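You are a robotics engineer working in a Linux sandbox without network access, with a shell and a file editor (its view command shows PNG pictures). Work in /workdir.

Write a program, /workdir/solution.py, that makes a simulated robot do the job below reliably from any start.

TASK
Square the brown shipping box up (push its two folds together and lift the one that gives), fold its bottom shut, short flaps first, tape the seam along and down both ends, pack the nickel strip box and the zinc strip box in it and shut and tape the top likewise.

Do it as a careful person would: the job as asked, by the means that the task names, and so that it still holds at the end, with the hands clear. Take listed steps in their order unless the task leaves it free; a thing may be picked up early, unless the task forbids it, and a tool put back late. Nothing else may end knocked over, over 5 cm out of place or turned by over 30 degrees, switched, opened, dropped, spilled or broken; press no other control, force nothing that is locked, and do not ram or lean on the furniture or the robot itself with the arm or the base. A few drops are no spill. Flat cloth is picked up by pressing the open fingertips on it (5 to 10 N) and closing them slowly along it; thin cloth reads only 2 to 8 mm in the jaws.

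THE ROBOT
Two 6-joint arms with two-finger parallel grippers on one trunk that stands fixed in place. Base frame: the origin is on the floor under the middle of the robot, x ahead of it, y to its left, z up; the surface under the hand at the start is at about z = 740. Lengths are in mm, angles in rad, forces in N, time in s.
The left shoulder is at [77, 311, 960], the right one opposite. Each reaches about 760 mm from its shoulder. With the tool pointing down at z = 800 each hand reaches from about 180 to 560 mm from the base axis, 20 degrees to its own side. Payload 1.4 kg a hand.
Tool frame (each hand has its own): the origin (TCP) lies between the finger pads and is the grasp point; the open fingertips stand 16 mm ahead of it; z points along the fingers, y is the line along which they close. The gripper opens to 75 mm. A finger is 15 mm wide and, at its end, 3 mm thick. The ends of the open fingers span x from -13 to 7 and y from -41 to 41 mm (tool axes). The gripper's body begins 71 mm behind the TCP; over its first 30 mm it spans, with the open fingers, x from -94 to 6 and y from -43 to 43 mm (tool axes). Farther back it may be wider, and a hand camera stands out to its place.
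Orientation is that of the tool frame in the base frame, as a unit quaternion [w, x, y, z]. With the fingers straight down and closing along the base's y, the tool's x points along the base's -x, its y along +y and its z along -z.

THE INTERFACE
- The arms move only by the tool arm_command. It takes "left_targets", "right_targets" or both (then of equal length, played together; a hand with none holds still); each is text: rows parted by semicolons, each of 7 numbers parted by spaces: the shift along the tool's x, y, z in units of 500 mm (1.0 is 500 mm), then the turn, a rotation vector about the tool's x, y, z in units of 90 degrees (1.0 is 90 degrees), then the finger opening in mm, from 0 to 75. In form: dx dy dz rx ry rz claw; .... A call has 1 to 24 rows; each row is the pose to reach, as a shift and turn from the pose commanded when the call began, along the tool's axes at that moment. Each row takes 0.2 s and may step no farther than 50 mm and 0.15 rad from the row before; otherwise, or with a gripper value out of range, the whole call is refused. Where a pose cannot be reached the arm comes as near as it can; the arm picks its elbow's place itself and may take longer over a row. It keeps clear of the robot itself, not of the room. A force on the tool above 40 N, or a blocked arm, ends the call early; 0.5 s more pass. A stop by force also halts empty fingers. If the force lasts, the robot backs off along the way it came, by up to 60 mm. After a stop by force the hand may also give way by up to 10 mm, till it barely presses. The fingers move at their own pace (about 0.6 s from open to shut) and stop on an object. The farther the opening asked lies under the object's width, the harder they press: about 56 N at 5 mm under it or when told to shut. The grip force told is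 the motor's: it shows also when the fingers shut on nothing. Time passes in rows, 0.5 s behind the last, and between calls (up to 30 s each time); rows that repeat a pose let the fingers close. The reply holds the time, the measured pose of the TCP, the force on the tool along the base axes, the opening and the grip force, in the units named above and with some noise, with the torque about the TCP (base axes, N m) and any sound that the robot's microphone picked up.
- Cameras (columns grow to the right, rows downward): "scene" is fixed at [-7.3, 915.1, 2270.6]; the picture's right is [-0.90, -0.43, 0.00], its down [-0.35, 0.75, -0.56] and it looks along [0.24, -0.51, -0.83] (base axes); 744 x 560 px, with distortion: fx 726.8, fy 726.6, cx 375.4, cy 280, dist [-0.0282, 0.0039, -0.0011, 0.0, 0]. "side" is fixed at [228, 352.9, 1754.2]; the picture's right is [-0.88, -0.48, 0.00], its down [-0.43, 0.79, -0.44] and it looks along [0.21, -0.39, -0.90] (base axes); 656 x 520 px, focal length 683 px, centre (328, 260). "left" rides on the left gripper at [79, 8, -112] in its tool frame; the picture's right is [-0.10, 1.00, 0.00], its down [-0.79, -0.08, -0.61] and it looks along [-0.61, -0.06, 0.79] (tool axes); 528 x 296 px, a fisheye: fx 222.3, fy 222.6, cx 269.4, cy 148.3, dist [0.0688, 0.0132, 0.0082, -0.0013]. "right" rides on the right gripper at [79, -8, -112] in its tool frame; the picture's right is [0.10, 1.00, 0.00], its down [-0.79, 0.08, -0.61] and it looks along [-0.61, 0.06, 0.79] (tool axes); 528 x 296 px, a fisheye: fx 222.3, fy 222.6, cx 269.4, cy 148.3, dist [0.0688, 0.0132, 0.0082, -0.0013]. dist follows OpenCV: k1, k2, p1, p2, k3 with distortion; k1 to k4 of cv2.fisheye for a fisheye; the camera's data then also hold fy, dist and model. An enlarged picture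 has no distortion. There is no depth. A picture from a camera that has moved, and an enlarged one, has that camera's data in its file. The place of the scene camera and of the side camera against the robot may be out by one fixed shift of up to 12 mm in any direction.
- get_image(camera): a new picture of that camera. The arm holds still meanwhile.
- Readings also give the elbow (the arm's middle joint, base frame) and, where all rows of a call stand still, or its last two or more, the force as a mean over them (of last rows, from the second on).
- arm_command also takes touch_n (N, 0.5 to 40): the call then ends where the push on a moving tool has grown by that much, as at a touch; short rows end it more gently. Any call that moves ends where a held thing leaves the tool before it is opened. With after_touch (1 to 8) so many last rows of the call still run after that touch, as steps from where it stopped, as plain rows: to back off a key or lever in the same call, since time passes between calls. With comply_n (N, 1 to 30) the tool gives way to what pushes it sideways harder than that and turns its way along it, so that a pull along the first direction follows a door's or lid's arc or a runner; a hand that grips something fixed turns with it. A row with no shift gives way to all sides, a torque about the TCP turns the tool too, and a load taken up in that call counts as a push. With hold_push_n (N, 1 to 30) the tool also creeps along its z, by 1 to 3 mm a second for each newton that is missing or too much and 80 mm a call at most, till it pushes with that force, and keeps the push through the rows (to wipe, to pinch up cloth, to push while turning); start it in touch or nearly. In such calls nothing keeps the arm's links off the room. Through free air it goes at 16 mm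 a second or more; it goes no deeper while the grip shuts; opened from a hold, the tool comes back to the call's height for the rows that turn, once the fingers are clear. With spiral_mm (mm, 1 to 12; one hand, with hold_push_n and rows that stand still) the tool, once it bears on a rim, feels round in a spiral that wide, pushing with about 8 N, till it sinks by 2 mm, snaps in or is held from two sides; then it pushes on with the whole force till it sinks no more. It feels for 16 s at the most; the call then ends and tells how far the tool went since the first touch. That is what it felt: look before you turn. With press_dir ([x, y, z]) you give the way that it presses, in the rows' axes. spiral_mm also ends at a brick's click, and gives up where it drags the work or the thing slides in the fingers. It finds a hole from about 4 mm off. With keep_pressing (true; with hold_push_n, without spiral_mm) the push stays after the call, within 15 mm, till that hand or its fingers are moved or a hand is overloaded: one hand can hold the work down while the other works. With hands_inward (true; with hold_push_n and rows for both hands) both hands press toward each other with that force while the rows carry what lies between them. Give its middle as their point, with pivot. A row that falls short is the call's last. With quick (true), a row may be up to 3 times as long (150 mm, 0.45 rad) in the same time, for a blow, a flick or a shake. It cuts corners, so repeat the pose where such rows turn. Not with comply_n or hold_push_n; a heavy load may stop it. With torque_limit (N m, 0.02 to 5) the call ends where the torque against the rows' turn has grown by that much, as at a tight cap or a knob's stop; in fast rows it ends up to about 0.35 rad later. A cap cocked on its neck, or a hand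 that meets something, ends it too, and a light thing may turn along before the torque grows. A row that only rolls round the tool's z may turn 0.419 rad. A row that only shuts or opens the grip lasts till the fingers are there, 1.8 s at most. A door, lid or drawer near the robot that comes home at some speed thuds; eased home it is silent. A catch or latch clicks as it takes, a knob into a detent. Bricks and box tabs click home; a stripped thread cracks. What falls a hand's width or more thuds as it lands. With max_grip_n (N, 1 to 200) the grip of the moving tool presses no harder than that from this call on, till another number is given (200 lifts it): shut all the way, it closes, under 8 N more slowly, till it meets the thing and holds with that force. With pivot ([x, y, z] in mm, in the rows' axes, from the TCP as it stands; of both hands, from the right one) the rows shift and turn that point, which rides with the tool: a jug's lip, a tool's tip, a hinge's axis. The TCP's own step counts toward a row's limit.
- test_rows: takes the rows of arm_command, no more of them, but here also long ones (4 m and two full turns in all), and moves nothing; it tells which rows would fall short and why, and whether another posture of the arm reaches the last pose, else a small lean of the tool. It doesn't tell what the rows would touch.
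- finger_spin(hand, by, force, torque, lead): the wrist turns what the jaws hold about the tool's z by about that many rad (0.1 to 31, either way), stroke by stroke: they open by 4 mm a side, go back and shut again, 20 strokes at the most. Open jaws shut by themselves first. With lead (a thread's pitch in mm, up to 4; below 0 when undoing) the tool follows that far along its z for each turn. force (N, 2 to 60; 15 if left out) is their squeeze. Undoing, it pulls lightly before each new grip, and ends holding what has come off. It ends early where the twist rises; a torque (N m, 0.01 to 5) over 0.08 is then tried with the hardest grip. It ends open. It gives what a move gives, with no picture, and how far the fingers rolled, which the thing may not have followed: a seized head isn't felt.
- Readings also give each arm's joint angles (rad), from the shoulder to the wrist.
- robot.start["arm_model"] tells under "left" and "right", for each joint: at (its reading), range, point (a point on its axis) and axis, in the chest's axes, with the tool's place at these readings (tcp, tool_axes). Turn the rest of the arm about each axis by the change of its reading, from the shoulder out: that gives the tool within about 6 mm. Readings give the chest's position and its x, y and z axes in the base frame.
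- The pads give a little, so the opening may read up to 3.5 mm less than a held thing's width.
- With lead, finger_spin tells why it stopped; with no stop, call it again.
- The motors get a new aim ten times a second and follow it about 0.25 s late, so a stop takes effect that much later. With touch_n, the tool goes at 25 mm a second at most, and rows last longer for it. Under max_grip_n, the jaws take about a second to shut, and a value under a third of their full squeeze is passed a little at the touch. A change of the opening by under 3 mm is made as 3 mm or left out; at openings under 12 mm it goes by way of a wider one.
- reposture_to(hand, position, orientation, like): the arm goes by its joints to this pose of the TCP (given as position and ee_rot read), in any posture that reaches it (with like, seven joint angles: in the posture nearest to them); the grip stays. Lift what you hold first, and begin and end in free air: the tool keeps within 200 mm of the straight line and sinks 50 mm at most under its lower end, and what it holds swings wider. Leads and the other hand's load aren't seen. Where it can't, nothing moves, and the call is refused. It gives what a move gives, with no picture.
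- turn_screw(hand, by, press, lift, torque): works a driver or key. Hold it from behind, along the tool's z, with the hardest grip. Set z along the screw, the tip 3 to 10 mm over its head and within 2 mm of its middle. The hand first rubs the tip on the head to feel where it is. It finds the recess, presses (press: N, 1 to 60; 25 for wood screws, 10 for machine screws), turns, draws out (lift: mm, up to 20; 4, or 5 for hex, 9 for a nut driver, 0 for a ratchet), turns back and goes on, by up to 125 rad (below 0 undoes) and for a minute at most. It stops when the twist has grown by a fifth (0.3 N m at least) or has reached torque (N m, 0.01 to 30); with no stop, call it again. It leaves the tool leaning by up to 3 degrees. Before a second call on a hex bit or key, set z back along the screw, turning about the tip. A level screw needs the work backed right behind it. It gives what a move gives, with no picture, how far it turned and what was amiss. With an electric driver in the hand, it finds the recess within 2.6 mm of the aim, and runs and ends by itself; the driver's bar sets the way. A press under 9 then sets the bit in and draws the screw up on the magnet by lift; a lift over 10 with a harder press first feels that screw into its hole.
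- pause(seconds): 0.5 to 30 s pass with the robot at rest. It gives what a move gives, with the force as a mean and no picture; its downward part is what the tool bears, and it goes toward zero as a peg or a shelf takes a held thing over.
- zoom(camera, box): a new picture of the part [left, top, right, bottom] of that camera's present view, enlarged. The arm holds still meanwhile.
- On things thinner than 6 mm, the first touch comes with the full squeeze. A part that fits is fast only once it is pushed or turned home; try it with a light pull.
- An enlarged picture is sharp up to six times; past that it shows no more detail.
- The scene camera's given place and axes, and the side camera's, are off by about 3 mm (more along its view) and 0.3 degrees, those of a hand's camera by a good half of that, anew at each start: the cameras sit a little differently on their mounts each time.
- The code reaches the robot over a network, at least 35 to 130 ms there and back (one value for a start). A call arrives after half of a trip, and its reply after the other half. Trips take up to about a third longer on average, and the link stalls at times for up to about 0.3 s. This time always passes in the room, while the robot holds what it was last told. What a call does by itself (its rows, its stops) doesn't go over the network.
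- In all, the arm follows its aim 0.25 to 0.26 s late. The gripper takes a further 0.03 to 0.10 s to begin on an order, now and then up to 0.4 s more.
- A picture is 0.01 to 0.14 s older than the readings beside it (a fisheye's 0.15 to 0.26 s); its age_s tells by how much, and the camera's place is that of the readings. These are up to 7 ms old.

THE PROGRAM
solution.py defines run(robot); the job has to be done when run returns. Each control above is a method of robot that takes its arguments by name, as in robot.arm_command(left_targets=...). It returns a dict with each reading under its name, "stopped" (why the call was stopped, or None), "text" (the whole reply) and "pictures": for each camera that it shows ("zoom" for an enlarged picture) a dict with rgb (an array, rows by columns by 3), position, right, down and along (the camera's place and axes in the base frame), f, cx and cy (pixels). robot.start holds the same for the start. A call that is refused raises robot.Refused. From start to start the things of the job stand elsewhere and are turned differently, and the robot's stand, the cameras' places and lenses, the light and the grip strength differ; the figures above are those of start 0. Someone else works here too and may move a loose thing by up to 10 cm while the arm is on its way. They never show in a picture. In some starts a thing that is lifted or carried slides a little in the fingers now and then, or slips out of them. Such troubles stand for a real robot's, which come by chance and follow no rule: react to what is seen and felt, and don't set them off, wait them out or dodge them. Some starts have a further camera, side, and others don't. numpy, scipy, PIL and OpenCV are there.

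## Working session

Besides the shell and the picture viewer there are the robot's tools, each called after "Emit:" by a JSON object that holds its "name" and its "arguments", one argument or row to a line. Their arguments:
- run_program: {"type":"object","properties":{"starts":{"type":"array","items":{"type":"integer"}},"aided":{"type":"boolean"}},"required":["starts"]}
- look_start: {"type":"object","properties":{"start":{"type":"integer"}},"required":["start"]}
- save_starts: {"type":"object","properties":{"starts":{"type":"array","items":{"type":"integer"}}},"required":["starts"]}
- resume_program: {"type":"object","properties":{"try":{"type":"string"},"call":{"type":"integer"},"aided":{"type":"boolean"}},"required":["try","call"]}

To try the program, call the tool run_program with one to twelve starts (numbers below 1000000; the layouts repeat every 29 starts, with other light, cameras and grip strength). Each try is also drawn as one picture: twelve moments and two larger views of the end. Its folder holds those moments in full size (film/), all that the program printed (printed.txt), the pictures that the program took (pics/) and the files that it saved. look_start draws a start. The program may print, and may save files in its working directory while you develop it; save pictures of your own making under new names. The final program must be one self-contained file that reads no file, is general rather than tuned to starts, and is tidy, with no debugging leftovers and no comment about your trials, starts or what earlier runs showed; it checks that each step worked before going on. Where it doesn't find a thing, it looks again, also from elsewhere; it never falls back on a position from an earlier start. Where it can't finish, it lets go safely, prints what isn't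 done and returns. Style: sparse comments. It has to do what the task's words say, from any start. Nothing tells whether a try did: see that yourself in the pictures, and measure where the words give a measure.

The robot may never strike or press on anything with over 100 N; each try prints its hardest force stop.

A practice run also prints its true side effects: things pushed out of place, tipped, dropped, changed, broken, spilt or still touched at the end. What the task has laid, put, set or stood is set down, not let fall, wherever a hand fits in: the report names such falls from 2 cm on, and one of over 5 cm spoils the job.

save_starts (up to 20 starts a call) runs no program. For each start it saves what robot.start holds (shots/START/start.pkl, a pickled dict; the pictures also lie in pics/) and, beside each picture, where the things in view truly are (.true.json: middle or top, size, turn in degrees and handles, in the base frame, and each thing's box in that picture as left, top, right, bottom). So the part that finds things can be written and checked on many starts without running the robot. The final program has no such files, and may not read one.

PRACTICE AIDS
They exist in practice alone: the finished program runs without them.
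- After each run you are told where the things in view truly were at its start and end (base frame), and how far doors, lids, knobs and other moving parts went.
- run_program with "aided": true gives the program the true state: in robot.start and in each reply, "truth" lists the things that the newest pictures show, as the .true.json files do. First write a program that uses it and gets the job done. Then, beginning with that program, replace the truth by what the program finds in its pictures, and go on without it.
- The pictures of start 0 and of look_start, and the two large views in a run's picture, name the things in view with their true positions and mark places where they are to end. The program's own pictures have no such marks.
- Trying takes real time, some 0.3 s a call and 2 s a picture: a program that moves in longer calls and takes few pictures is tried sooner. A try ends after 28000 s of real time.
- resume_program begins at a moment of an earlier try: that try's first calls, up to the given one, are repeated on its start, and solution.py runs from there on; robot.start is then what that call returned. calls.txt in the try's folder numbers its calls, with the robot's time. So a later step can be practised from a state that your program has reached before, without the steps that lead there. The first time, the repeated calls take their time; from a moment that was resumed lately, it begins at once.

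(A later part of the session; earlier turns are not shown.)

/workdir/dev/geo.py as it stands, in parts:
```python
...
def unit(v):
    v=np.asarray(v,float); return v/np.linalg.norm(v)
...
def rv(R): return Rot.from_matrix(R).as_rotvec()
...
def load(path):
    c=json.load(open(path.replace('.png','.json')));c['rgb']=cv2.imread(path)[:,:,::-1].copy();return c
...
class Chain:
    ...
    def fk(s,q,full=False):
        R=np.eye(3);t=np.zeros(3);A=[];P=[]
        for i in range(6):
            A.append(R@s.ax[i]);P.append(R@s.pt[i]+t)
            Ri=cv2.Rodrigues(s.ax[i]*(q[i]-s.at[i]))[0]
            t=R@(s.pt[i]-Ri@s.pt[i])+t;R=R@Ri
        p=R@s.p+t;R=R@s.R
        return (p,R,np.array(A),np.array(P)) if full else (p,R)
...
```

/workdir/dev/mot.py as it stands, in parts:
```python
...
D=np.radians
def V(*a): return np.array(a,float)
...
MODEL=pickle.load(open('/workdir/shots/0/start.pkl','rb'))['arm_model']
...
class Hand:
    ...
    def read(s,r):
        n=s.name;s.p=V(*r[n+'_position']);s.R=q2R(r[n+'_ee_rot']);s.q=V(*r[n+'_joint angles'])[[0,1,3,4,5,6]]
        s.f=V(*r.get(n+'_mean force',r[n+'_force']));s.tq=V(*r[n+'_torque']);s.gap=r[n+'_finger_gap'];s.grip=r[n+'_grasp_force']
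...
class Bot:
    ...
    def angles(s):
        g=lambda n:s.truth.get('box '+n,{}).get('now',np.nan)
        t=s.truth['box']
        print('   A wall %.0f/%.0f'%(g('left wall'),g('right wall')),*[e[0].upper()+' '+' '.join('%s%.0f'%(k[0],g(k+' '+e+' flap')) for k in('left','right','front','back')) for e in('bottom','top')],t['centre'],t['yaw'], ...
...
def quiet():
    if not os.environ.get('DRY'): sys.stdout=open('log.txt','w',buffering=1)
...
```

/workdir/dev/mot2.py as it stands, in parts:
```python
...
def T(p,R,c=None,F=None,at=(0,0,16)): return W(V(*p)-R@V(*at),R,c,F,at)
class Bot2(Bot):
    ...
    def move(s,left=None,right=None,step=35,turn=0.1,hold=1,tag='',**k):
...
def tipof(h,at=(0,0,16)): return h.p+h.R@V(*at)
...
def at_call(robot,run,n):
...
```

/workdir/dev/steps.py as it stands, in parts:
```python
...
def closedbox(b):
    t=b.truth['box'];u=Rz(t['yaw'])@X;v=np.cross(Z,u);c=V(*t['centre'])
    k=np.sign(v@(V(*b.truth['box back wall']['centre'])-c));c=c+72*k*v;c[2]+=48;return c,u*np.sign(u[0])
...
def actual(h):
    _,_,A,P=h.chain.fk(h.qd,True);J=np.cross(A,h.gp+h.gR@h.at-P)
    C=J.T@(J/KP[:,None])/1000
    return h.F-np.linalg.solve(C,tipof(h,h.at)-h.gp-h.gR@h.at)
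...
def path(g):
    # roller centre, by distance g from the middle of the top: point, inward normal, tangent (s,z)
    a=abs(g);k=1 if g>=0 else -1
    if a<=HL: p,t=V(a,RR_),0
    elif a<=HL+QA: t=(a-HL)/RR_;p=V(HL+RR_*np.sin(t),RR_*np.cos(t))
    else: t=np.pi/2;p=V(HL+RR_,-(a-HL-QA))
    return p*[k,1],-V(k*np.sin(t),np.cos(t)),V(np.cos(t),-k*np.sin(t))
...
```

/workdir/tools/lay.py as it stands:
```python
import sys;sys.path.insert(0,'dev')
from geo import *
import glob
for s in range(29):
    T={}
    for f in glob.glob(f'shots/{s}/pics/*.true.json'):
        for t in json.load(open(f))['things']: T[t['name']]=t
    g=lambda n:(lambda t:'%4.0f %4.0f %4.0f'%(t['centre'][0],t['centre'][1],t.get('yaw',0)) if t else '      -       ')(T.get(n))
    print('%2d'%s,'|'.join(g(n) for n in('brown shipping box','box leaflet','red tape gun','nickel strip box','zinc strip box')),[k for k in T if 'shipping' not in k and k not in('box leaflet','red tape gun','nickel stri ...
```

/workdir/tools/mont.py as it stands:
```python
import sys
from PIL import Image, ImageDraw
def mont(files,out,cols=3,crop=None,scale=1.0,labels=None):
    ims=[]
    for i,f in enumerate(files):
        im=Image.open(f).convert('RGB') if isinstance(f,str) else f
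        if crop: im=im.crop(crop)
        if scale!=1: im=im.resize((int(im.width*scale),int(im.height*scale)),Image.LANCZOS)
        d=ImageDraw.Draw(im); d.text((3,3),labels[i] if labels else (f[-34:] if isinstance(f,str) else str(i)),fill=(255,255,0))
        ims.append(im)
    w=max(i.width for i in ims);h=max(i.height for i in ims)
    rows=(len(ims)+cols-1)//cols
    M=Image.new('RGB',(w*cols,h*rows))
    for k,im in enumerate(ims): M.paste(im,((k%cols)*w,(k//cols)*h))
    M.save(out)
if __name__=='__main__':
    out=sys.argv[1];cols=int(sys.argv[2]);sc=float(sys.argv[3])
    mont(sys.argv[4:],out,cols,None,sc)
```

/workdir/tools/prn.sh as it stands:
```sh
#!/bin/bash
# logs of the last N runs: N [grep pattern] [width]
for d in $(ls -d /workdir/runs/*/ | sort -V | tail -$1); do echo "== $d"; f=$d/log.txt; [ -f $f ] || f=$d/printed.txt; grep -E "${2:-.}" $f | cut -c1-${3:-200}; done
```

View /workdir/view/b.png

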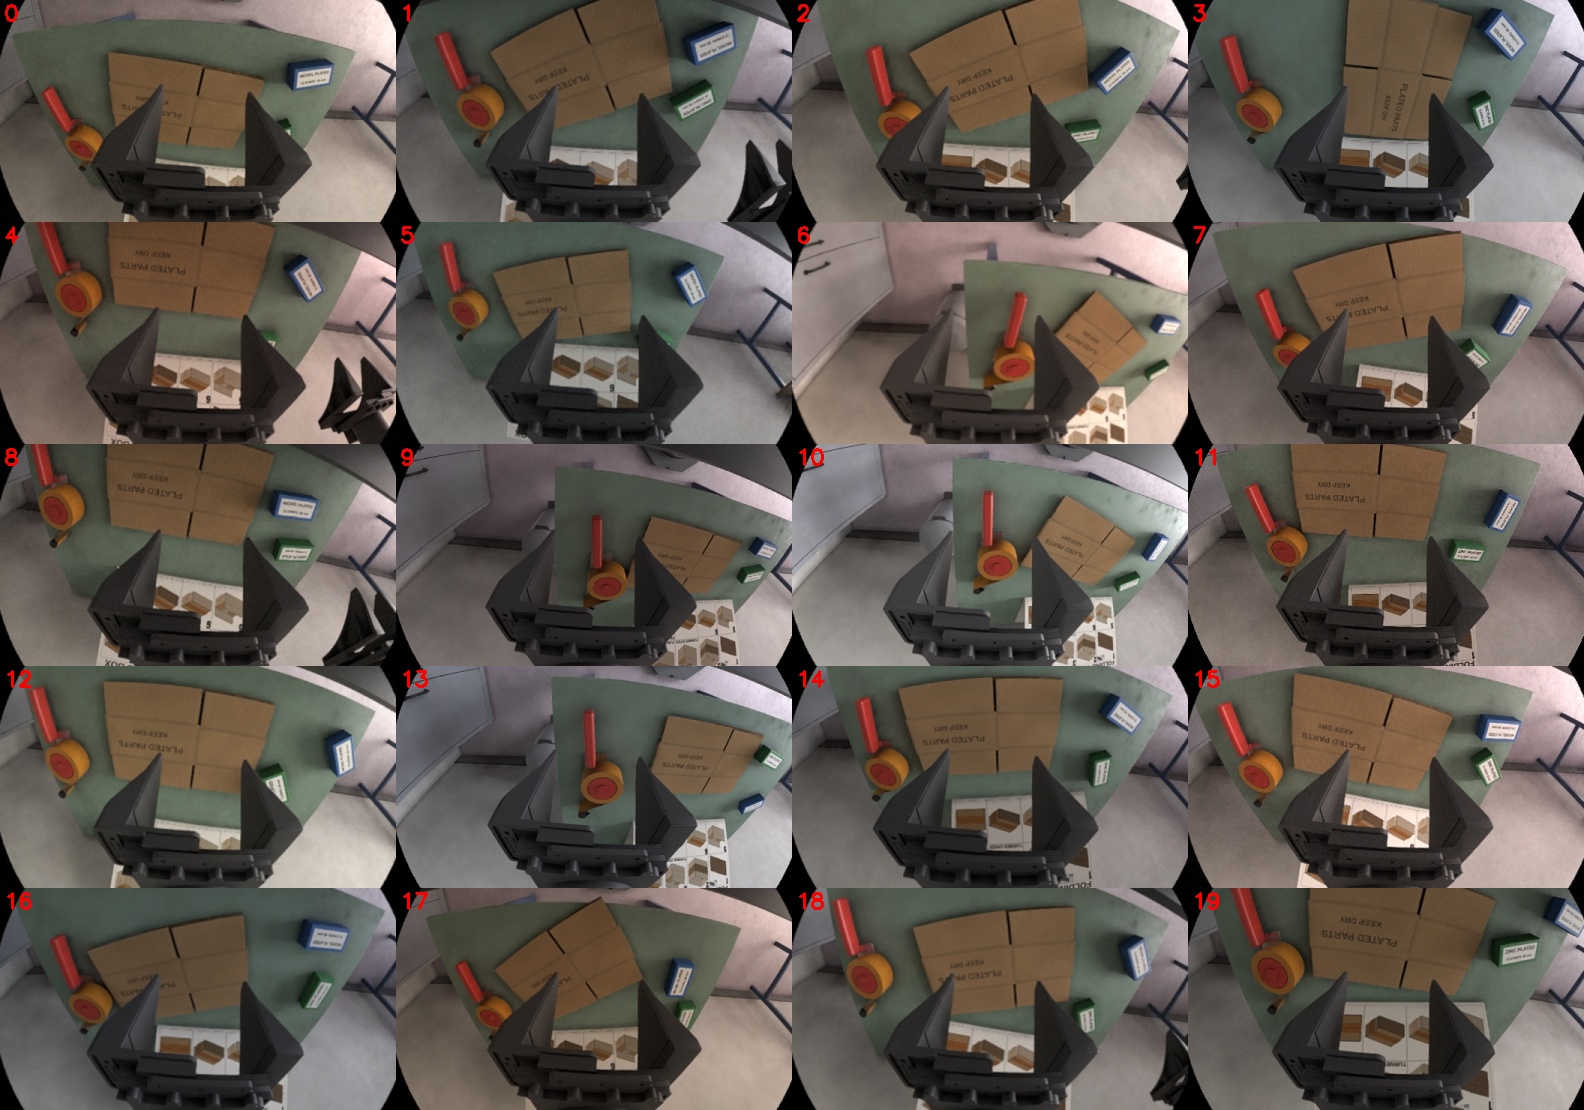

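```bash
cd /workdir; ls runs/04[4-9]*/pics runs/05*/pics 2>/dev/null | grep -E 'runs|right.png' | head -40; python3 - <<'E'
import json
for t in json.load(open('/workdir/shots/26/pics/000_scene.true.json'))['things']: print({k:v for k,v in t.items() if k!='box'})
E
cat tools/zs.sh tools/lg.sh tools/dry.py
```

```text
runs/044_start26/pics:
146_right.png
runs/045_start26/pics:
runs/046_start26/pics:
runs/047_start26/pics:
runs/048_start26/pics:
runs/049_start26/pics:
runs/050_start26/pics:
runs/051_start26/pics:
227_right.png
231_right.png
235_right.png
241_right.png
245_right.png
250_right.png
runs/052_start22/pics:
runs/053_start26/pics:
runs/054_start26/pics:
runs/055_start26/pics:
206_right.png
210_right.png
214_right.png
218_right.png
222_right.png
226_right.png
runs/056_start26/pics:
runs/057_start26/pics:
runs/058_start26/pics:
runs/059_start26/pics:
{'name': 'brown shipping box', 'centre': [350.0, -105.0, 742.0], 'size': [200.0, 91.0, 4.0], 'yaw': -90.0, 'tilt': 0, 'foot_top_z': [740.0, 743.0]}
{'name': 'nickel strip box', 'centre': [361.0, 136.0, 758.0], 'size': [100.0, 52.0, 36.0], 'yaw': 115.0, 'tilt': 0, 'foot_top_z': [740.0, 776.0]}
{'name': 'brown shipping box inside', 'top': [310.0, -105.0, 813.0], 'size': [188.0, 128.0], 'yaw': -90.0}
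{'name': 'zinc strip box', 'centre': [473.0, 180.0, 758.0], 'size': [100.0, 52.0, 36.0], 'yaw': 133.0, 'tilt': 0, 'foot_top_z': [740.0, 776.0]}
{'name': 'brown shipping box left bottom flap', 'centre': [273.0, -75.0, 748.0], 'handles': [[245.0, -97.0, 749.0]], 'moves': 'turns', 'axis': [0.0, -1.0, 0.03], 'pivot': [308.0, -75.0, 748.0], 'now': 0.0, 'shut_open': [90.0, 0.0]}
{'name': 'brown shipping box front bottom flap', 'centre': [269.0, -105.0, 742.0], 'handles': [[241.0, -73.0, 742.0]], 'moves': 'turns', 'axis': [0.0, 1.0, 0.0], 'pivot': [304.0, -105.0, 742.0], 'now': 0.0, 'shut_open': [90.0, 0.0]}
{'name': 'brown shipping box left wall', 'centre': [350.0, -75.0, 748.0], 'moves': 'turns', 'axis': [-1.0, 0.0, 0.0], 'pivot': [350.0, -145.0, 749.0], 'now': 2.0, 'shut_open': [90.0, 0.0]}
{'name': 'brown shipping box back bottom flap', 'centre': [269.0, -245.0, 751.0], 'handles': [[242.0, -277.0, 751.0]], 'moves': 'turns', 'axis': [0.0, -1.0, 0.0], 'pivot': [304.0, -245.0, 751.0], 'now': 0.0, 'shut_open': [90.0, 0.0]}
{'name': 'brown shipping box back wall', 'centre': [350.0, -245.0, 751.0], 'moves': 'turns', 'axis': [-1.0, 0.0, 0.0], 'pivot': [350.0, -345.0, 749.0], 'now': 178.0, 'shut_open': [90.0, 0.0]}
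{'name': 'brown shipping box left top flap', 'centre': [427.0, -75.0, 748.0], 'handles': [[455.0, -75.0, 748.0]], 'moves': 'turns', 'axis': [0.0, 1.0, -0.03], 'pivot': [392.0, -75.0, 748.0], 'now': 0.0, 'shut_open': [90.0, 0.0]}
{'name': 'brown shipping box front top flap', 'centre': [431.0, -105.0, 742.0], 'handles': [[459.0, -105.0, 742.0]], 'moves': 'turns', 'axis': [0.0, -1.0, 0.0], 'pivot': [396.0, -105.0, 742.0], 'now': 0.0, 'shut_open': [90.0, 0.0]}
{'name': 'brown shipping box right bottom flap', 'centre': [273.0, -275.0, 744.0], 'handles': [[245.0, -253.0, 743.0]], 'moves': 'turns', 'axis': [0.0, 1.0, -0.03], 'pivot': [308.0, -275.0, 744.0], 'now': -0.0, 'shut_open': [90.0, 0.0]}
{'name': 'brown shipping box right wall', 'centre': [350.0, -275.0, 744.0], 'moves': 'turns', 'axis': [-1.0, 0.0, 0.0], 'pivot': [350.0, -205.0, 743.0], 'now': 2.0, 'shut_open': [90.0, 0.0]}
{'name': 'brown shipping box back top flap', 'centre': [431.0, -245.0, 751.0], 'handles': [[459.0, -245.0, 751.0]], 'moves': 'turns', 'axis': [0.0, 1.0, 0.0], 'pivot': [396.0, -245.0, 751.0], 'now': 0.0, 'shut_open': [90.0, 0.0]}
{'name': 'brown shipping box right top flap', 'centre': [428.0, -275.0, 744.0], 'handles': [[455.0, -275.0, 744.0]], 'moves': 'turns', 'axis': [0.0, -1.0, 0.03], 'pivot': [392.0, -275.0, 744.0], 'now': -0.0, 'shut_open': [90.0, 0.0]}
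{'name': 'red tape gun', 'centre': [389.0, -488.0, 769.0], 'size': [307.0, 125.0, 58.0], 'yaw': 5.0, 'tilt': 0, 'foot_top_z': [740.0, 798.0], 'handles': [[297.0, -513.0, 769.0]]}
#!/bin/bash
# montage of the last run's pictures: cols scale [pattern] [skip]
cd /workdir; d=${RUN:-$(ls -d runs/*/ | sort -V | tail -1)}; python3 tools/mont.py view/b.png ${1:-4} ${2:-0.62} $(ls $d/pics/*_${3:-zoom}.png | sort -V | tail -n +${4:-1} | head -${5:-24})
#!/bin/bash
# compact log of the last run: skip [max]
/workdir/tools/prn.sh 1 . 400 | grep -v '   T ' | tail -n +${1:-1} | sed 's/ q([^)]*)//g; s/ eR([^)]*)//g; s/\.0\b//g; s/ gap0//g; s/-0\b/0/g' | cut -c1-170 | head -${2:-50}
import os,sys;os.environ['DRY']='1';sys.path[:0]=['/workdir/dev','/workdir']
from mot2 import *
class Dry:
    dry=1;Refused=Exception
    def attach(s,b): s.b=b;s.start=dict(b.r);s.start.pop('truth',None)
    def reply(s):
        r={'stopped':None,'t':0,'text':''}
        for h in(s.b.L,s.b.R):
            p,R=h.chain.fk(h.qd);n=h.name
            r.update({n+'_position':p,n+'_ee_rot':R2q(R),n+'_joint angles':np.insert(h.qd,2,0),n+'_force':[0,0,0],n+'_torque':[0,0,0],n+'_finger_gap':h.claw,n+'_grasp_force':0})
        return r
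    def arm_command(s,**k): return s.reply()
    def pause(s,**k): return s.reply()
    def get_image(s,camera): return {'pictures':{camera:s.b.cams.get(camera)}}
    def zoom(s,**k): return {'pictures':{'zoom':None}}
import solution
solution.run(Dry())
```

```bash
cd /workdir; python3 tools/mont.py view/b.png 3 1.0 runs/044_start26/pics/146_right.png runs/055_start26/pics/{206,218}_right.png runs/051_start26/pics/{227,250}_right.png $(ls runs/058_start26/pics/*_left.png runs/057_start26/pics/*_left.png | head -4)
```

```text
ls: cannot access 'runs/057_start26/pics/*_left.png': No such file or directory
```

View /workdir/view/b.png

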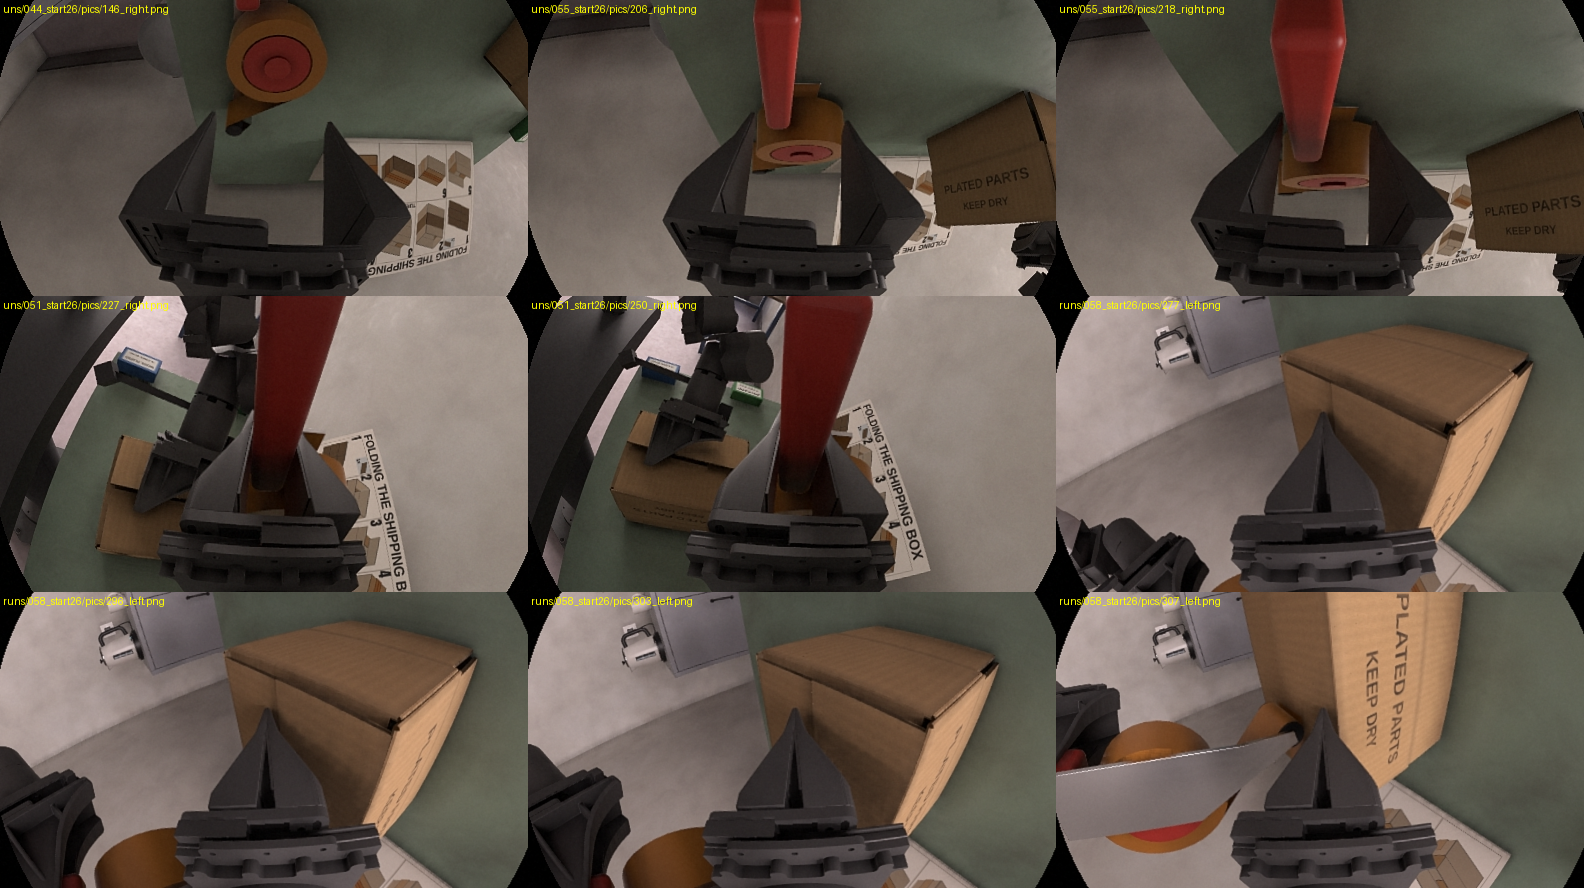

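```bash
cd /workdir; cat >> dev/steps.py <<'E'
def swing(b,c,u,c1,look,F=9,s=16,d=82,lean=45):
    L,R=b.L,b.R;yaw=np.degrees(np.arctan2(u[1],u[0]));hw=[73,73];bias=np.zeros((2,3))
    def pose(m,yw,out=0,f=F):
        Q=Rz(yw);v=Q@Y
        return [T(m+k*(hw[i]+out)*v+bias[i],Q@Rx(-k*lean)@Ry(-10)@DOWN,0,-k*f*v,(0,-k*2.5,15)) for i,k in enumerate((1,-1))]
    def go(seq,**k):
        P=[pose(*s) for s in seq];return b.move(left=[p[0] for p in P],right=[p[1] for p in P],**k)
    span=lambda:np.linalg.norm(tipof(L,L.at)-tipof(R,R.at))
    m0=c-d*Z-s*u
    go([(m0+110*Z,yaw,50,0),(m0,yaw,30,0),(m0,yaw,6,0)],step=20)
    go([(m0,yaw,-5,0),(m0,yaw,-5,F)],step=4,hold=2)
    v=np.cross(Z,u);hw[:]=(tipof(L,L.at)-m0)@v,(m0-tipof(R,R.at))@v;s0=span();print('hw',hw,s0);look()
    r=np.hypot(102+s,d);x=c1[0]-60
    K=[(m0[0],m0[1],m0[2],yaw),(m0[0],m0[1],860,yaw),(m0[0],m0[1],885,yaw),(m0[0],m0[1],910,yaw),(x,c1[1],910,0),(x,c1[1],740+r*np.cos(D(20)),0)]
    K+=[(x+r*(np.sin(D(a))-np.sin(D(20))),c1[1],738+r*np.cos(D(a)),0) for a in(35,45,np.degrees(np.arccos(d/r)))]
    K=np.array(K);b.verbose=False
    for i in range(len(K)-1):
        o=[];n=int(np.ceil(np.linalg.norm(K[i+1,:3]-K[i,:3])/18))
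        for j in range(1,n+1):
            k=K[i]+(K[i+1]-K[i])*j/n
            r_=go([(k[:3],k[3])],step=8,turn=.07,hold=0)
            e=np.array([tipof(h,h.at)-h.gp-h.gR@h.at for h in(L,R)])+bias
            v=Rz(k[3])@Y;e-=np.outer(e@v,v);e-=e.mean(0)
            bias[:]=np.clip(bias-.6*e,-25,25)
            o.append('%s %.0f %.0f%s;'%(ii(2*e[0,[0,2]]),span()-s0,(actual(R)-actual(L))@v/2,r_.get('heard','')))
        print(b.n,ii(k),*o);look()
        if span()<s0-15: return False
    b.verbose=True
    go([(k[:3],0,0,0),(k[:3],0,25,0)],step=5);go([(k[:3]+150*Z,0,60,0)]);look()
    return True
E
cat > solution.py <<'E'
import sys;sys.path.insert(0,'/workdir/dev')
from steps import *
def run(robot):
    quiet();b=at_call(robot,60,336)
    def look():
        b.pic('side');t=b.truth['box'];print('    ',t['centre'],t['yaw'],t['tilt'])
    b.pic('side');c,u=closedbox(b);print(c,u)
    swing(b,c,u,V(410,-60,0),look);b.angles()
E
python3 tools/dry.py | grep -E '!|rror|unre'
```

```text
(no output)
```

Emit:
{"name": "resume_program", "arguments": {
  "try": "060_start26",
  "call": 336,
  "aided": true
}}

```text
start 26: the program ran to its end; ended at 514 s after 37 calls; force stops 0; side effects: none; picture: runs/065_start26/film.png
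truly, at the start (base frame, mm): brown shipping box middle [350.0, -105.0, 742.0], turned -90.0 degrees; nickel strip box middle [361.0, 136.0, 758.0], turned 115.0 degrees; brown shipping box inside top [310.0, -105.0, 813.0], turned -90.0 degrees; zinc strip box middle [473.0, 180.0, 758.0], turned 133.0 degrees; brown shipping box left bottom flap middle [273.0, -75.0, 748.0], turned to 0.0 degrees (shut 90.0, open 0.0); brown shipping box front bottom flap middle [269.0, -105.0, 742.0], turned to 0.0 degrees (shut 90.0, open 0.0); brown shipping box left wall middle [350.0, -75.0, 748.0], turned to 2.0 degrees (shut 90.0, open 0.0); brown shipping box back bottom flap middle [269.0, -245.0, 751.0], turned to 0.0 degrees (shut 90.0, open 0.0); brown shipping box back wall middle [350.0, -245.0, 751.0], turned to 178.0 degrees (shut 90.0, open 0.0); brown shipping box left top flap middle [427.0, -75.0, 748.0], turned to 0.0 degrees (shut 90.0, open 0.0); brown shipping box front top flap middle [431.0, -105.0, 742.0], turned to 0.0 degrees (shut 90.0, open 0.0); brown shipping box right bottom flap middle [273.0, -275.0, 744.0], turned to -0.0 degrees (shut 90.0, open 0.0); brown shipping box right wall middle [350.0, -275.0, 744.0], turned to 2.0 degrees (shut 90.0, open 0.0); brown shipping box back top flap middle [431.0, -245.0, 751.0], turned to 0.0 degrees (shut 90.0, open 0.0); brown shipping box right top flap middle [428.0, -275.0, 744.0], turned to -0.0 degrees (shut 90.0, open 0.0); red tape gun middle [389.0, -488.0, 769.0], turned 5.0 degrees
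truly, at the end (base frame, mm): brown shipping box middle [460.0, 12.0, 844.0], turned 90.0 degrees; nickel strip box middle [246.0, 212.0, 758.0], turned 180.0 degrees; brown shipping box inside top [499.0, -60.0, 845.0], turned 90.0 degrees; zinc strip box middle [519.0, 223.0, 758.0], turned 179.0 degrees; brown shipping box right top flap middle [382.0, -58.0, 945.0], turned to -0.0 degrees (shut 90.0, open 0.0); brown shipping box right wall middle [460.0, -59.0, 945.0], turned to 90.8 degrees (shut 90.0, open 0.0); brown shipping box front top flap middle [379.0, 12.0, 844.0], turned to 0.3 degrees (shut 90.0, open 0.0); brown shipping box back top flap middle [378.0, -131.0, 843.0], turned to 1.0 degrees (shut 90.0, open 0.0); brown shipping box back wall middle [460.0, -132.0, 844.0], turned to 89.2 degrees (shut 90.0, open 0.0); brown shipping box right bottom flap middle [502.0, -59.0, 910.0], turned to 89.6 degrees (shut 90.0, open 0.0); brown shipping box front bottom flap middle [506.0, -24.0, 844.0], turned to 89.2 degrees (shut 90.0, open 0.0); brown shipping box back bottom flap middle [506.0, -96.0, 843.0], turned to 89.6 degrees (shut 90.0, open 0.0); brown shipping box left top flap middle [382.0, -61.0, 742.0], turned to 0.2 degrees (shut 90.0, open 0.0); brown shipping box left wall middle [460.0, -61.0, 742.0], turned to 90.8 degrees (shut 90.0, open 0.0); box leaflet middle [714.0, -135.0, 873.0], turned -90.0 degrees; red tape gun middle [405.0, -496.0, 769.0], turned 5.0 degrees
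truly, parts that move: brown shipping box left bottom flap turns from 90 (shut) to 0 (open) degrees: 0 at the start, 0 to 89.7 on the way, 89.6 at the end; brown shipping box front bottom flap turns from 90 (shut) to 0 (open) degrees: 0 at the start, 0 to 89.2 on the way, 89.2 at the end; brown shipping box left wall turns from 90 (shut) to 0 (open) degrees: 2 at the start, 2 to 90.8 on the way, 90.8 at the end; brown shipping box back bottom flap turns from 90 (shut) to 0 (open) degrees: 0 at the start, 0 to 89.8 on the way, 89.6 at the end; brown shipping box back wall turns from 90 (shut) to 0 (open) degrees: 178 at the start, 89.2 to 178 on the way, 89.2 at the end; brown shipping box left top flap turns from 90 (shut) to 0 (open) degrees: 0 at the start, 0 to 0.2 on the way, 0.2 at the end; brown shipping box front top flap turns from 90 (shut) to 0 (open) degrees: 0 at the start, 0 to 0.8 on the way, 0.3 at the end; brown shipping box right bottom flap turns from 90 (shut) to 0 (open) degrees: -0 at the start, -0 to 89.7 on the way, 89.6 at the end
```

```bash
cd /workdir; tools/lg.sh 1 40
```

```text
== /workdir/runs/065_start26/
[ 404.49 -139.96  904.  ] [ 1.   0.03 0.  ]
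339  l p(389,-50,835) e(0,-2,4) f(-2,3,1) r p(379,-230,828) e(-4,0,-3) f(3,-2,-1)  
340  l p(389,-61,834) e(1,-2,4) f(-3,12,2) r p(379,-219,827) e(-4,1,-4) f(3,-10,0)  
hw [np.float64(66.22188846239534), np.float64(67.54348077664778)] 134.08342539743333
     [408, -65, 856] 177 90
344 (388,-139,860,-2) (1,-7) -2 8; (-5,-11) -2 7; (-4,-7) -1 7;
     [410, -58, 872] 179 84
347 (388,-139,885,-2) (-4,-6) -1 7; (1,-1) 0 7;
     [427, -63, 888] 173 86
350 (388,-139,910,-2) (2,-1) 0 7; (3,2) 0 7;
     [438, -69, 871] 151 84
356 (350,-60,910,0) (7,8) 0 8; (-5,-4) -1 7; (3,1) 0 8; (-1,3) 0 8; (3,5) -1 8;
     [378, 8, 851] 13 84
359 (350,-60,875,0) (-1,4) -1 9; (-5,2) -1 8;
     [386, 12, 844] 85 89
363 (383,-60,856,0) (4,3) 0 10; (3,8) 0 12; (-4,-6) -1 11;
     [424, 11, 844] 88 89
366 (402,-60,840,0) (3,7) 0 11; (2,-4) -1 11;
     [449, 10, 844] 88 89
369 (419,-60,820,0) (6,9) -1 12; (-12,-13) 0 10;
     [457, 17, 844] 94 89
371  l p(414,45,824) e(-3,1,-7) f(4,-2,-2) r p(416,-164,829) e(1,0,2) f(-4,0,0)  
372  l p(420,77,984) e(3,-2,3) f(0,0,-2) r p(416,-199,978) e(1,0,1) f(0,1,-2)  
     [460, 12, 844] 90 89
   A wall 91/91 B l90 r90 f89 b90 T l0 r0 f0 b1 [460, 12, 844] 90 89
```

```bash
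cd /workdir; python3 - <<'E'
s=open('dev/steps.py').read()
s=s.replace("(m0[0],m0[1],910,yaw),(x,c1[1],910,0),(x,c1[1],740+r*np.cos(D(20)),0)]","(m0[0],m0[1],910,yaw),(m0[0],m0[1],935,yaw),(x,c1[1],935,0),(x,c1[1],905,0),(x,c1[1],740+r*np.cos(D(20)),0)]")
open('dev/steps.py','w').write(s)
E
cat > solution.py <<'E'
import sys;sys.path.insert(0,'/workdir/dev')
from steps import *
def run(robot):
    quiet();b=at_call(robot,60,336)
    def look():
        b.pic('side');b.pic('scene');t=b.truth['box'];c=V(*t['centre']);d=unit(V(*b.truth['box front top flap']['centre'])-c);a=np.arctan2(-d[0],-d[2])
        print('    ang %.0f'%np.degrees(a),ii(c),*['tip'+ii(tipof(h,h.at))+' s,d'+ii((Ry(-np.degrees(a))@(tipof(h,h.at)-c))[[0,2]]*-1+[0,48]) for h in(b.L,b.R)])
    b.pic('side');c,u=closedbox(b);print(c,u)
    swing(b,c,u,V(410,-60,0),look,s=8,d=84);b.angles()
E
python3 tools/dry.py | grep -E '!|rror|unre'
```

```text
(no output)
```

Emit:
{"name": "resume_program", "arguments": {
  "try": "060_start26",
  "call": 336,
  "aided": true
}}

```text
start 26: the program ran to its end; ended at 519 s after 56 calls; force stops 0; side effects: none; picture: runs/066_start26/film.png
truly, at the start (base frame, mm): brown shipping box middle [350.0, -105.0, 742.0], turned -90.0 degrees; nickel strip box middle [361.0, 136.0, 758.0], turned 115.0 degrees; brown shipping box inside top [310.0, -105.0, 813.0], turned -90.0 degrees; zinc strip box middle [473.0, 180.0, 758.0], turned 133.0 degrees; brown shipping box left bottom flap middle [273.0, -75.0, 748.0], turned to 0.0 degrees (shut 90.0, open 0.0); brown shipping box front bottom flap middle [269.0, -105.0, 742.0], turned to 0.0 degrees (shut 90.0, open 0.0); brown shipping box left wall middle [350.0, -75.0, 748.0], turned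 to 2.0 degrees (shut 90.0, open 0.0); brown shipping box back bottom flap middle [269.0, -245.0, 751.0], turned to 0.0 degrees (shut 90.0, open 0.0); brown shipping box back wall middle [350.0, -245.0, 751.0], turned to 178.0 degrees (shut 90.0, open 0.0); brown shipping box left top flap middle [427.0, -75.0, 748.0], turned to 0.0 degrees (shut 90.0, open 0.0); brown shipping box front top flap middle [431.0, -105.0, 742.0], turned to 0.0 degrees (shut 90.0, open 0.0); brown shipping box right bottom flap middle [273.0, -275.0, 744.0], turned to -0.0 degrees (shut 90.0, open 0.0); brown shipping box right wall middle [350.0, -275.0, 744.0], turned to 2.0 degrees (shut 90.0, open 0.0); brown shipping box back top flap middle [431.0, -245.0, 751.0], turned to 0.0 degrees (shut 90.0, open 0.0); brown shipping box right top flap middle [428.0, -275.0, 744.0], turned to -0.0 degrees (shut 90.0, open 0.0); red tape gun middle [389.0, -488.0, 769.0], turned 5.0 degrees
truly, at the end (base frame, mm): brown shipping box middle [397.0, 5.0, 789.0], turned -1.0 degrees; nickel strip box middle [246.0, 212.0, 758.0], turned 180.0 degrees; brown shipping box inside top [395.0, -66.0, 749.0], turned -1.0 degrees; zinc strip box middle [519.0, 223.0, 758.0], turned 179.0 degrees; brown shipping box front top flap middle [397.0, 4.0, 871.0], turned to 0.7 degrees (shut 90.0, open 0.0); brown shipping box back top flap middle [391.0, -139.0, 869.0], turned to 0.9 degrees (shut 90.0, open 0.0); brown shipping box right top flap middle [496.0, -70.0, 866.0], turned to -0.0 degrees (shut 90.0, open 0.0); brown shipping box back wall middle [391.0, -138.0, 787.0], turned to 89.2 degrees (shut 90.0, open 0.0); brown shipping box left top flap middle [292.0, -65.0, 866.0], turned to 0.1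 degrees (shut 90.0, open 0.0); brown shipping box right wall middle [496.0, -69.0, 788.0], turned to 90.8 degrees (shut 90.0, open 0.0); brown shipping box front bottom flap middle [396.0, -30.0, 743.0], turned to 89.2 degrees (shut 90.0, open 0.0); brown shipping box left wall middle [292.0, -64.0, 788.0], turned to 90.8 degrees (shut 90.0, open 0.0); brown shipping box right bottom flap middle [460.0, -67.0, 746.0], turned to 89.6 degrees (shut 90.0, open 0.0); brown shipping box back bottom flap middle [392.0, -102.0, 742.0], turned to 89.5 degrees (shut 90.0, open 0.0); brown shipping box left bottom flap middle [328.0, -65.0, 746.0], turned to 89.6 degrees (shut 90.0, open 0.0); box leaflet middle [714.0, -135.0, 873.0], turned -90.0 degrees
truly, parts that move: brown shipping box left bottom flap turns from 90 (shut) to 0 (open) degrees: 0 at the start, 0 to 89.7 on the way, 89.6 at the end; brown shipping box front bottom flap turns from 90 (shut) to 0 (open) degrees: 0 at the start, 0 to 89.2 on the way, 89.2 at the end; brown shipping box left wall turns from 90 (shut) to 0 (open) degrees: 2 at the start, 2 to 90.8 on the way, 90.8 at the end; brown shipping box back bottom flap turns from 90 (shut) to 0 (open) degrees: 0 at the start, 0 to 89.8 on the way, 89.5 at the end; brown shipping box back wall turns from 90 (shut) to 0 (open) degrees: 178 at the start, 89.2 to 178 on the way, 89.2 at the end; brown shipping box left top flap turns from 90 (shut) to 0 (open) degrees: 0 at the start, 0 to 0.1 on the way, 0.1 at the end; brown shipping box front top flap turns from 90 (shut) to 0 (open) degrees: 0 at the start, 0 to 0.8 on the way, 0.7 at the end; brown shipping box right bottom flap turns from 90 (shut) to 0 (open) degrees: -0 at the start, -0 to 89.7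 on the way, 89.6 at the end
```

```bash
cd /workdir; tools/lg.sh 1 40
```

```text
== /workdir/runs/066_start26/
[ 404.49 -139.96  904.  ] [ 1.   0.03 0.  ]
339  l p(397,-50,833) e(0,-2,4) f(-2,3,1) r p(386,-230,825) e(-4,1,-3) f(3,-2,-1)  
340  l p(397,-61,832) e(0,-2,3) f(-4,12,1) r p(387,-219,824) e(-4,1,-5) f(3,-10,0)  
hw [np.float64(66.41638526847187), np.float64(67.49104136966648)] 134.2170326356087
    ang 0 (408,-65,856) tip(399,-73,823) s,d(9,81) tip(390,-207,815) s,d(18,89)
345 (396,-140,860,-2) (-1,-9) -2 7; (-5,-13) -2 7; (-5,-9) -1 6;
    ang 12 (410,-57,874) tip(392,-71,846) s,d(11,79) tip(393,-203,855) s,d(12,71)
349 (396,-140,885,-2) (-3,-5) -1 7; (5,1) 0 7;
    ang 38 (436,-64,892) tip(399,-69,876) s,d(20,83) tip(389,-203,875) s,d(27,90)
353 (396,-140,910,-2) (9,4) 1 7; (5,6) 0 7;
    ang 171 (396,-68,836) tip(403,-70,904) s,d(18,114) tip(393,-204,899) s,d(7,111)
357 (396,-140,935,-2) (-5,-1) -1 7; (-5,-4) -1 7;
    ang 163 (396,-72,856) tip(396,-70,923) s,d(19,113) tip(396,-204,927) s,d(21,116)
365 (350,-60,935,0) (2,-1) 0 7; (-3,2) 0 7; (2,1) 0 7; (2,2) 0 8; (1,1) -1 8; (0,2) -1 8;
    ang 161 (347,9,866) tip(347,9,931) s,d(21,110) tip(347,-124,929) s,d(20,108)
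369 (350,-60,905,0) (2,4) -1 8; (-1,3) -1 8;
    ang 160 (348,10,840) tip(346,9,904) s,d(20,109) tip(347,-124,901) s,d(20,106)
373 (350,-60,870,0) (-1,2) -1 8; (0,0) -1 9;
    ang 169 (340,9,805) tip(346,9,869) s,d(18,110) tip(346,-124,869) s,d(18,110)
378 (382,-60,851,0) (0,-3) -1 8; (3,2) -1 9; (-2,0) -1 8;
    ang -180 (364,9,787) tip(380,9,850) s,d(16,111) tip(382,-125,850) s,d(18,111)
382 (401,-60,836,0) (0,7) 0 10; (0,12) 0 11;
    ang -180 (383,9,787) tip(399,4,846) s,d(16,107) tip(399,-130,834) s,d(16,95)
386 (413,-60,822,0) (0,13) 0 12; (-3,12) 0 14;
    ang -180 (397,6,787) tip(412,1,845) s,d(15,106) tip(415,-132,832) s,d(18,93)
389  l p(409,40,833) e(-2,-3,11) f(2,0,0) r p(409,-165,842) e(0,0,2) f(-2,1,-1)  
390  l p(417,79,975) e(5,0,4) f(0,0,-1) r p(410,-199,990) e(1,1,0) f(0,0,-2)  
    ang -180 (397,5,789) tip(420,67,966) s,d(23,225) tip(412,-187,981) s,d(15,240)
   A wall 91/91 B l90 r90 f89 b90 T l0 r0 f1 b1 [397, 5, 789] -1 91
```

```bash
cd /workdir; python3 tools/lay.py | cut -c1-200 | head -32; python3 - <<'E'
import sys;sys.path.insert(0,'dev')
from mot import *
c0=Chain(MODEL['left'])
for s in (1,5,9):
    st=pickle.load(open('shots/%d/start.pkl'%s,'rb'));c=Chain(st['arm_model']['left'])
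    for q in D(V(30,20,100,-40,140,60)),D(V(-30,0,130,40,60,-60)): print(c.fk(q)[0]-c0.fk(q)[0],np.degrees(rv(c.fk(q)[1]@c0.fk(q)[1].T)))
print(st['arm_model']['left'])
E
```

```text
 0  479  -93  -98|      -       |      -       | 347  118  106| 541  119   28 []
 1  293   -8  -67|      -       | 375 -344    6| 236  174  -59| 372  180  -52 []
 2  377  -64  -62| 746  -85  -90| 519 -381    0| 370  113  147| 560  111  104 []
 3  379 -132   -3| 733  -82  -90| 496 -489   -3| 305   58 -115| 501   96   38 []
 4  284  -54  -93|      -       | 322 -404    9| 266  150 -128| 485  115    0 []
 5  412 -162  -74| 673 -155  -85|      -       | 318   72   49| 506   42   75 []
 6  519  -44 -117|      -       | 484 -377   -5| 376  110  -90| 595  261  125 []
 7  410 -128  -73|      -       | 561 -448    2| 425  120   -4| 568   70 -123 []
 8  300   -5  -90| 664  -35  -90|      -       | 273  173   99| 386  233  -80 []
 9  442  -98  -95|      -       | 468 -417    7| 337  114   86| 448  142  105 []
10  452  -91 -106|      -       | 439 -438    5| 375  137 -178| 552  120  119 []
11  359 -221  -94|      -       | 463 -534    8| 367   61  -10| 499   -3   87 []
12  350   -5  -90| 714  -35  -90| 389 -388    5| 296  288 -137| 416  156 -145 []
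13  400  -55  -90|      -       | 439 -438    5| 559  193  -63| 347  111   79 []
14  404 -153  -81|      -       | 492 -480   -4| 315   91 -105| 475  106   25 []
15  403 -123 -104| 681 -157 -105|      -       | 325  116  -85| 441  130   43 []
16  446 -260  -75| 743 -175  -92| 502 -562   -2| 320  -17  -84| 466   39  180 []
17  360  -87  -57|      -       |      -       | 386  150 -178| 522  220 -171 []
18  363  -41  -74|      -       | 402 -439    8| 290  216   47| 484  154   33 []
19  372  -94  -93| 625 -102  -82| 419 -429   10| 236  193  -93| 343   91  113 []
20  415 -125  -97|      -       | 447 -494   -4| 385   60  132| 522   92   55 []
21  369   16  -93|      -       | 473 -406    3| 352  198  -94| 549  197  -50 []
22  404 -117  -92|      -       | 557 -452   -7| 383  121  -70| 523   72  117 []
23  277 -104  -80| 716   -7  -91|      -       | 292  145 -126| 420   80 -166 []
24  450 -155  -90|      -       |      -       | 372   90 -105| 591   84 -124 []
25  431  -79  -81| 759 -158  -95|      -       | 421  101  -37| 554   59  -63 []
26  350 -105  -90|      -       | 389 -488    5| 361  136  115| 473  180  133 []
27  354 -149  -67| 701  -61  -89| 476 -471    2| 527   87  -67| 340  127   61 []
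28  373 -148  -31| 747 -213  -92| 451 -449    9| 282   12   85| 525   29 -172 []
[-0.08 -0.08  0.13] [-0.01  0.    0.  ]
[0.04 0.03 0.07] [0. 0. 0.]
[-0.04  0.09  0.18] [-0.01 -0.01  0.01]
[-0.06  0.05  0.03] [0.01 0.   0.01]
[-0.02  0.11  0.08] [-0.  0.  0.]
[-0.11 -0.02  0.03] [0.   0.01 0.  ]
{'at': [-0.60772, 0.41137, 0.0, 1.43833, 1.26606, 1.57865, -0.5894], 'range': [[-2.58309, 3.01942], [-1.53589, 2.05949], [0.0, 0.0], [0.03491, 3.05433], [-1.53589, 1.53589], [0.03491, 3.10669], [-2.05949, 2.05949]], 'point': [[60.0, 300.0, -40.9], [76.4, 311.4, 0.0], [76.4, 311.4, 0.0], [163.1, 371.7, 242.0], [370.0, 515.6, 232.2], [404.0, 539.3, 159.3], [372.1, 517.5, 123.0]], 'axis': [[0.0, 0.0, -1.0], [-0.571, 0.8209, 0.0], [0.0, 0.0, 0.0], [-0.571, 0.8209, 0.0], [-0.571, 0.8209, 0.0], [0.8207, 0.5708, 0.0258], [-0.0167, -0.0212, 0.9996]], 'slides': [False, False, False, False, False, False, False], 'tcp': [330.3, 519.4, -8.8], 'tool_axes': [[-0.9997, -0.0182, -0.017], [-0.0186, 0.9996, 0.0209], [0.0167, 0.0212, -0.9996]]}
```

```bash
cd /workdir; cat > tools/col.py <<'E'
import sys;sys.path.insert(0,'/workdir/dev')
from mot import *
out=np.full((900,1800,3),255,np.uint8)
def put(uv,col,k):
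    for a,b_,c in zip(*uv,col):
        x,y=int(k*900+300+a*300),int(450-b_*300)
        if k*900<=x<k*900+900 and 0<=y<900: out[y,x]=c[::-1]
T=[]
for s in range(29):
    st=pickle.load(open('shots/%d/start.pkl'%s,'rb'))
    for cam in('right','left','scene'):
        im=cv2.GaussianBlur(st['pictures'][cam]['rgb'],(0,0),1).astype(float)+4
        u,v=np.log(im[...,0]/im[...,1]),np.log(im[...,2]/im[...,1]);br=im.max(2)
        m=(u<-.08)&(v<-.03)&(br>40)&(u>-.55)
        t=np.median(u[m]),np.median(v[m]);T.append(t+(np.median(br[m]),m.mean()))
        i=np.random.default_rng(0).choice(np.flatnonzero(br>30),5000)
        col=np.clip(im.reshape(-1,3)[i]/br.ravel()[i,None]*np.clip(br.ravel()[i,None]*1.5,0,220),0,255)
        put((u.ravel()[i],v.ravel()[i]),col,0);put((u.ravel()[i]-t[0]-.25,v.ravel()[i]-t[1]-.15),col,1)
for k in(0,1):
    for g in np.arange(-1,2.1,.25):
        cv2.putText(out,'%.2f'%g,(int(k*900+285+g*300),890),0,.4,(0,0,0));cv2.putText(out,'%.2f'%g,(k*900,int(454-g*300)),0,.4,(0,0,0));cv2.putText(out,'%.2f'%-g,(k*900,int(454+g*300)),0,.4,(0,0,0))
T=np.array(T);print(np.percentile(T,[0,5,50,95,100],0))
cv2.imwrite('view/b.png',out)
E
python3 tools/col.py
```

```text
[[ -0.37  -0.52  54.     0.  ]
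 [ -0.27  -0.36  64.     0.  ]
 [ -0.11  -0.14  97.     0.07]
 [ -0.08  -0.09 124.     0.22]
 [ -0.08  -0.07 131.     0.25]]
```

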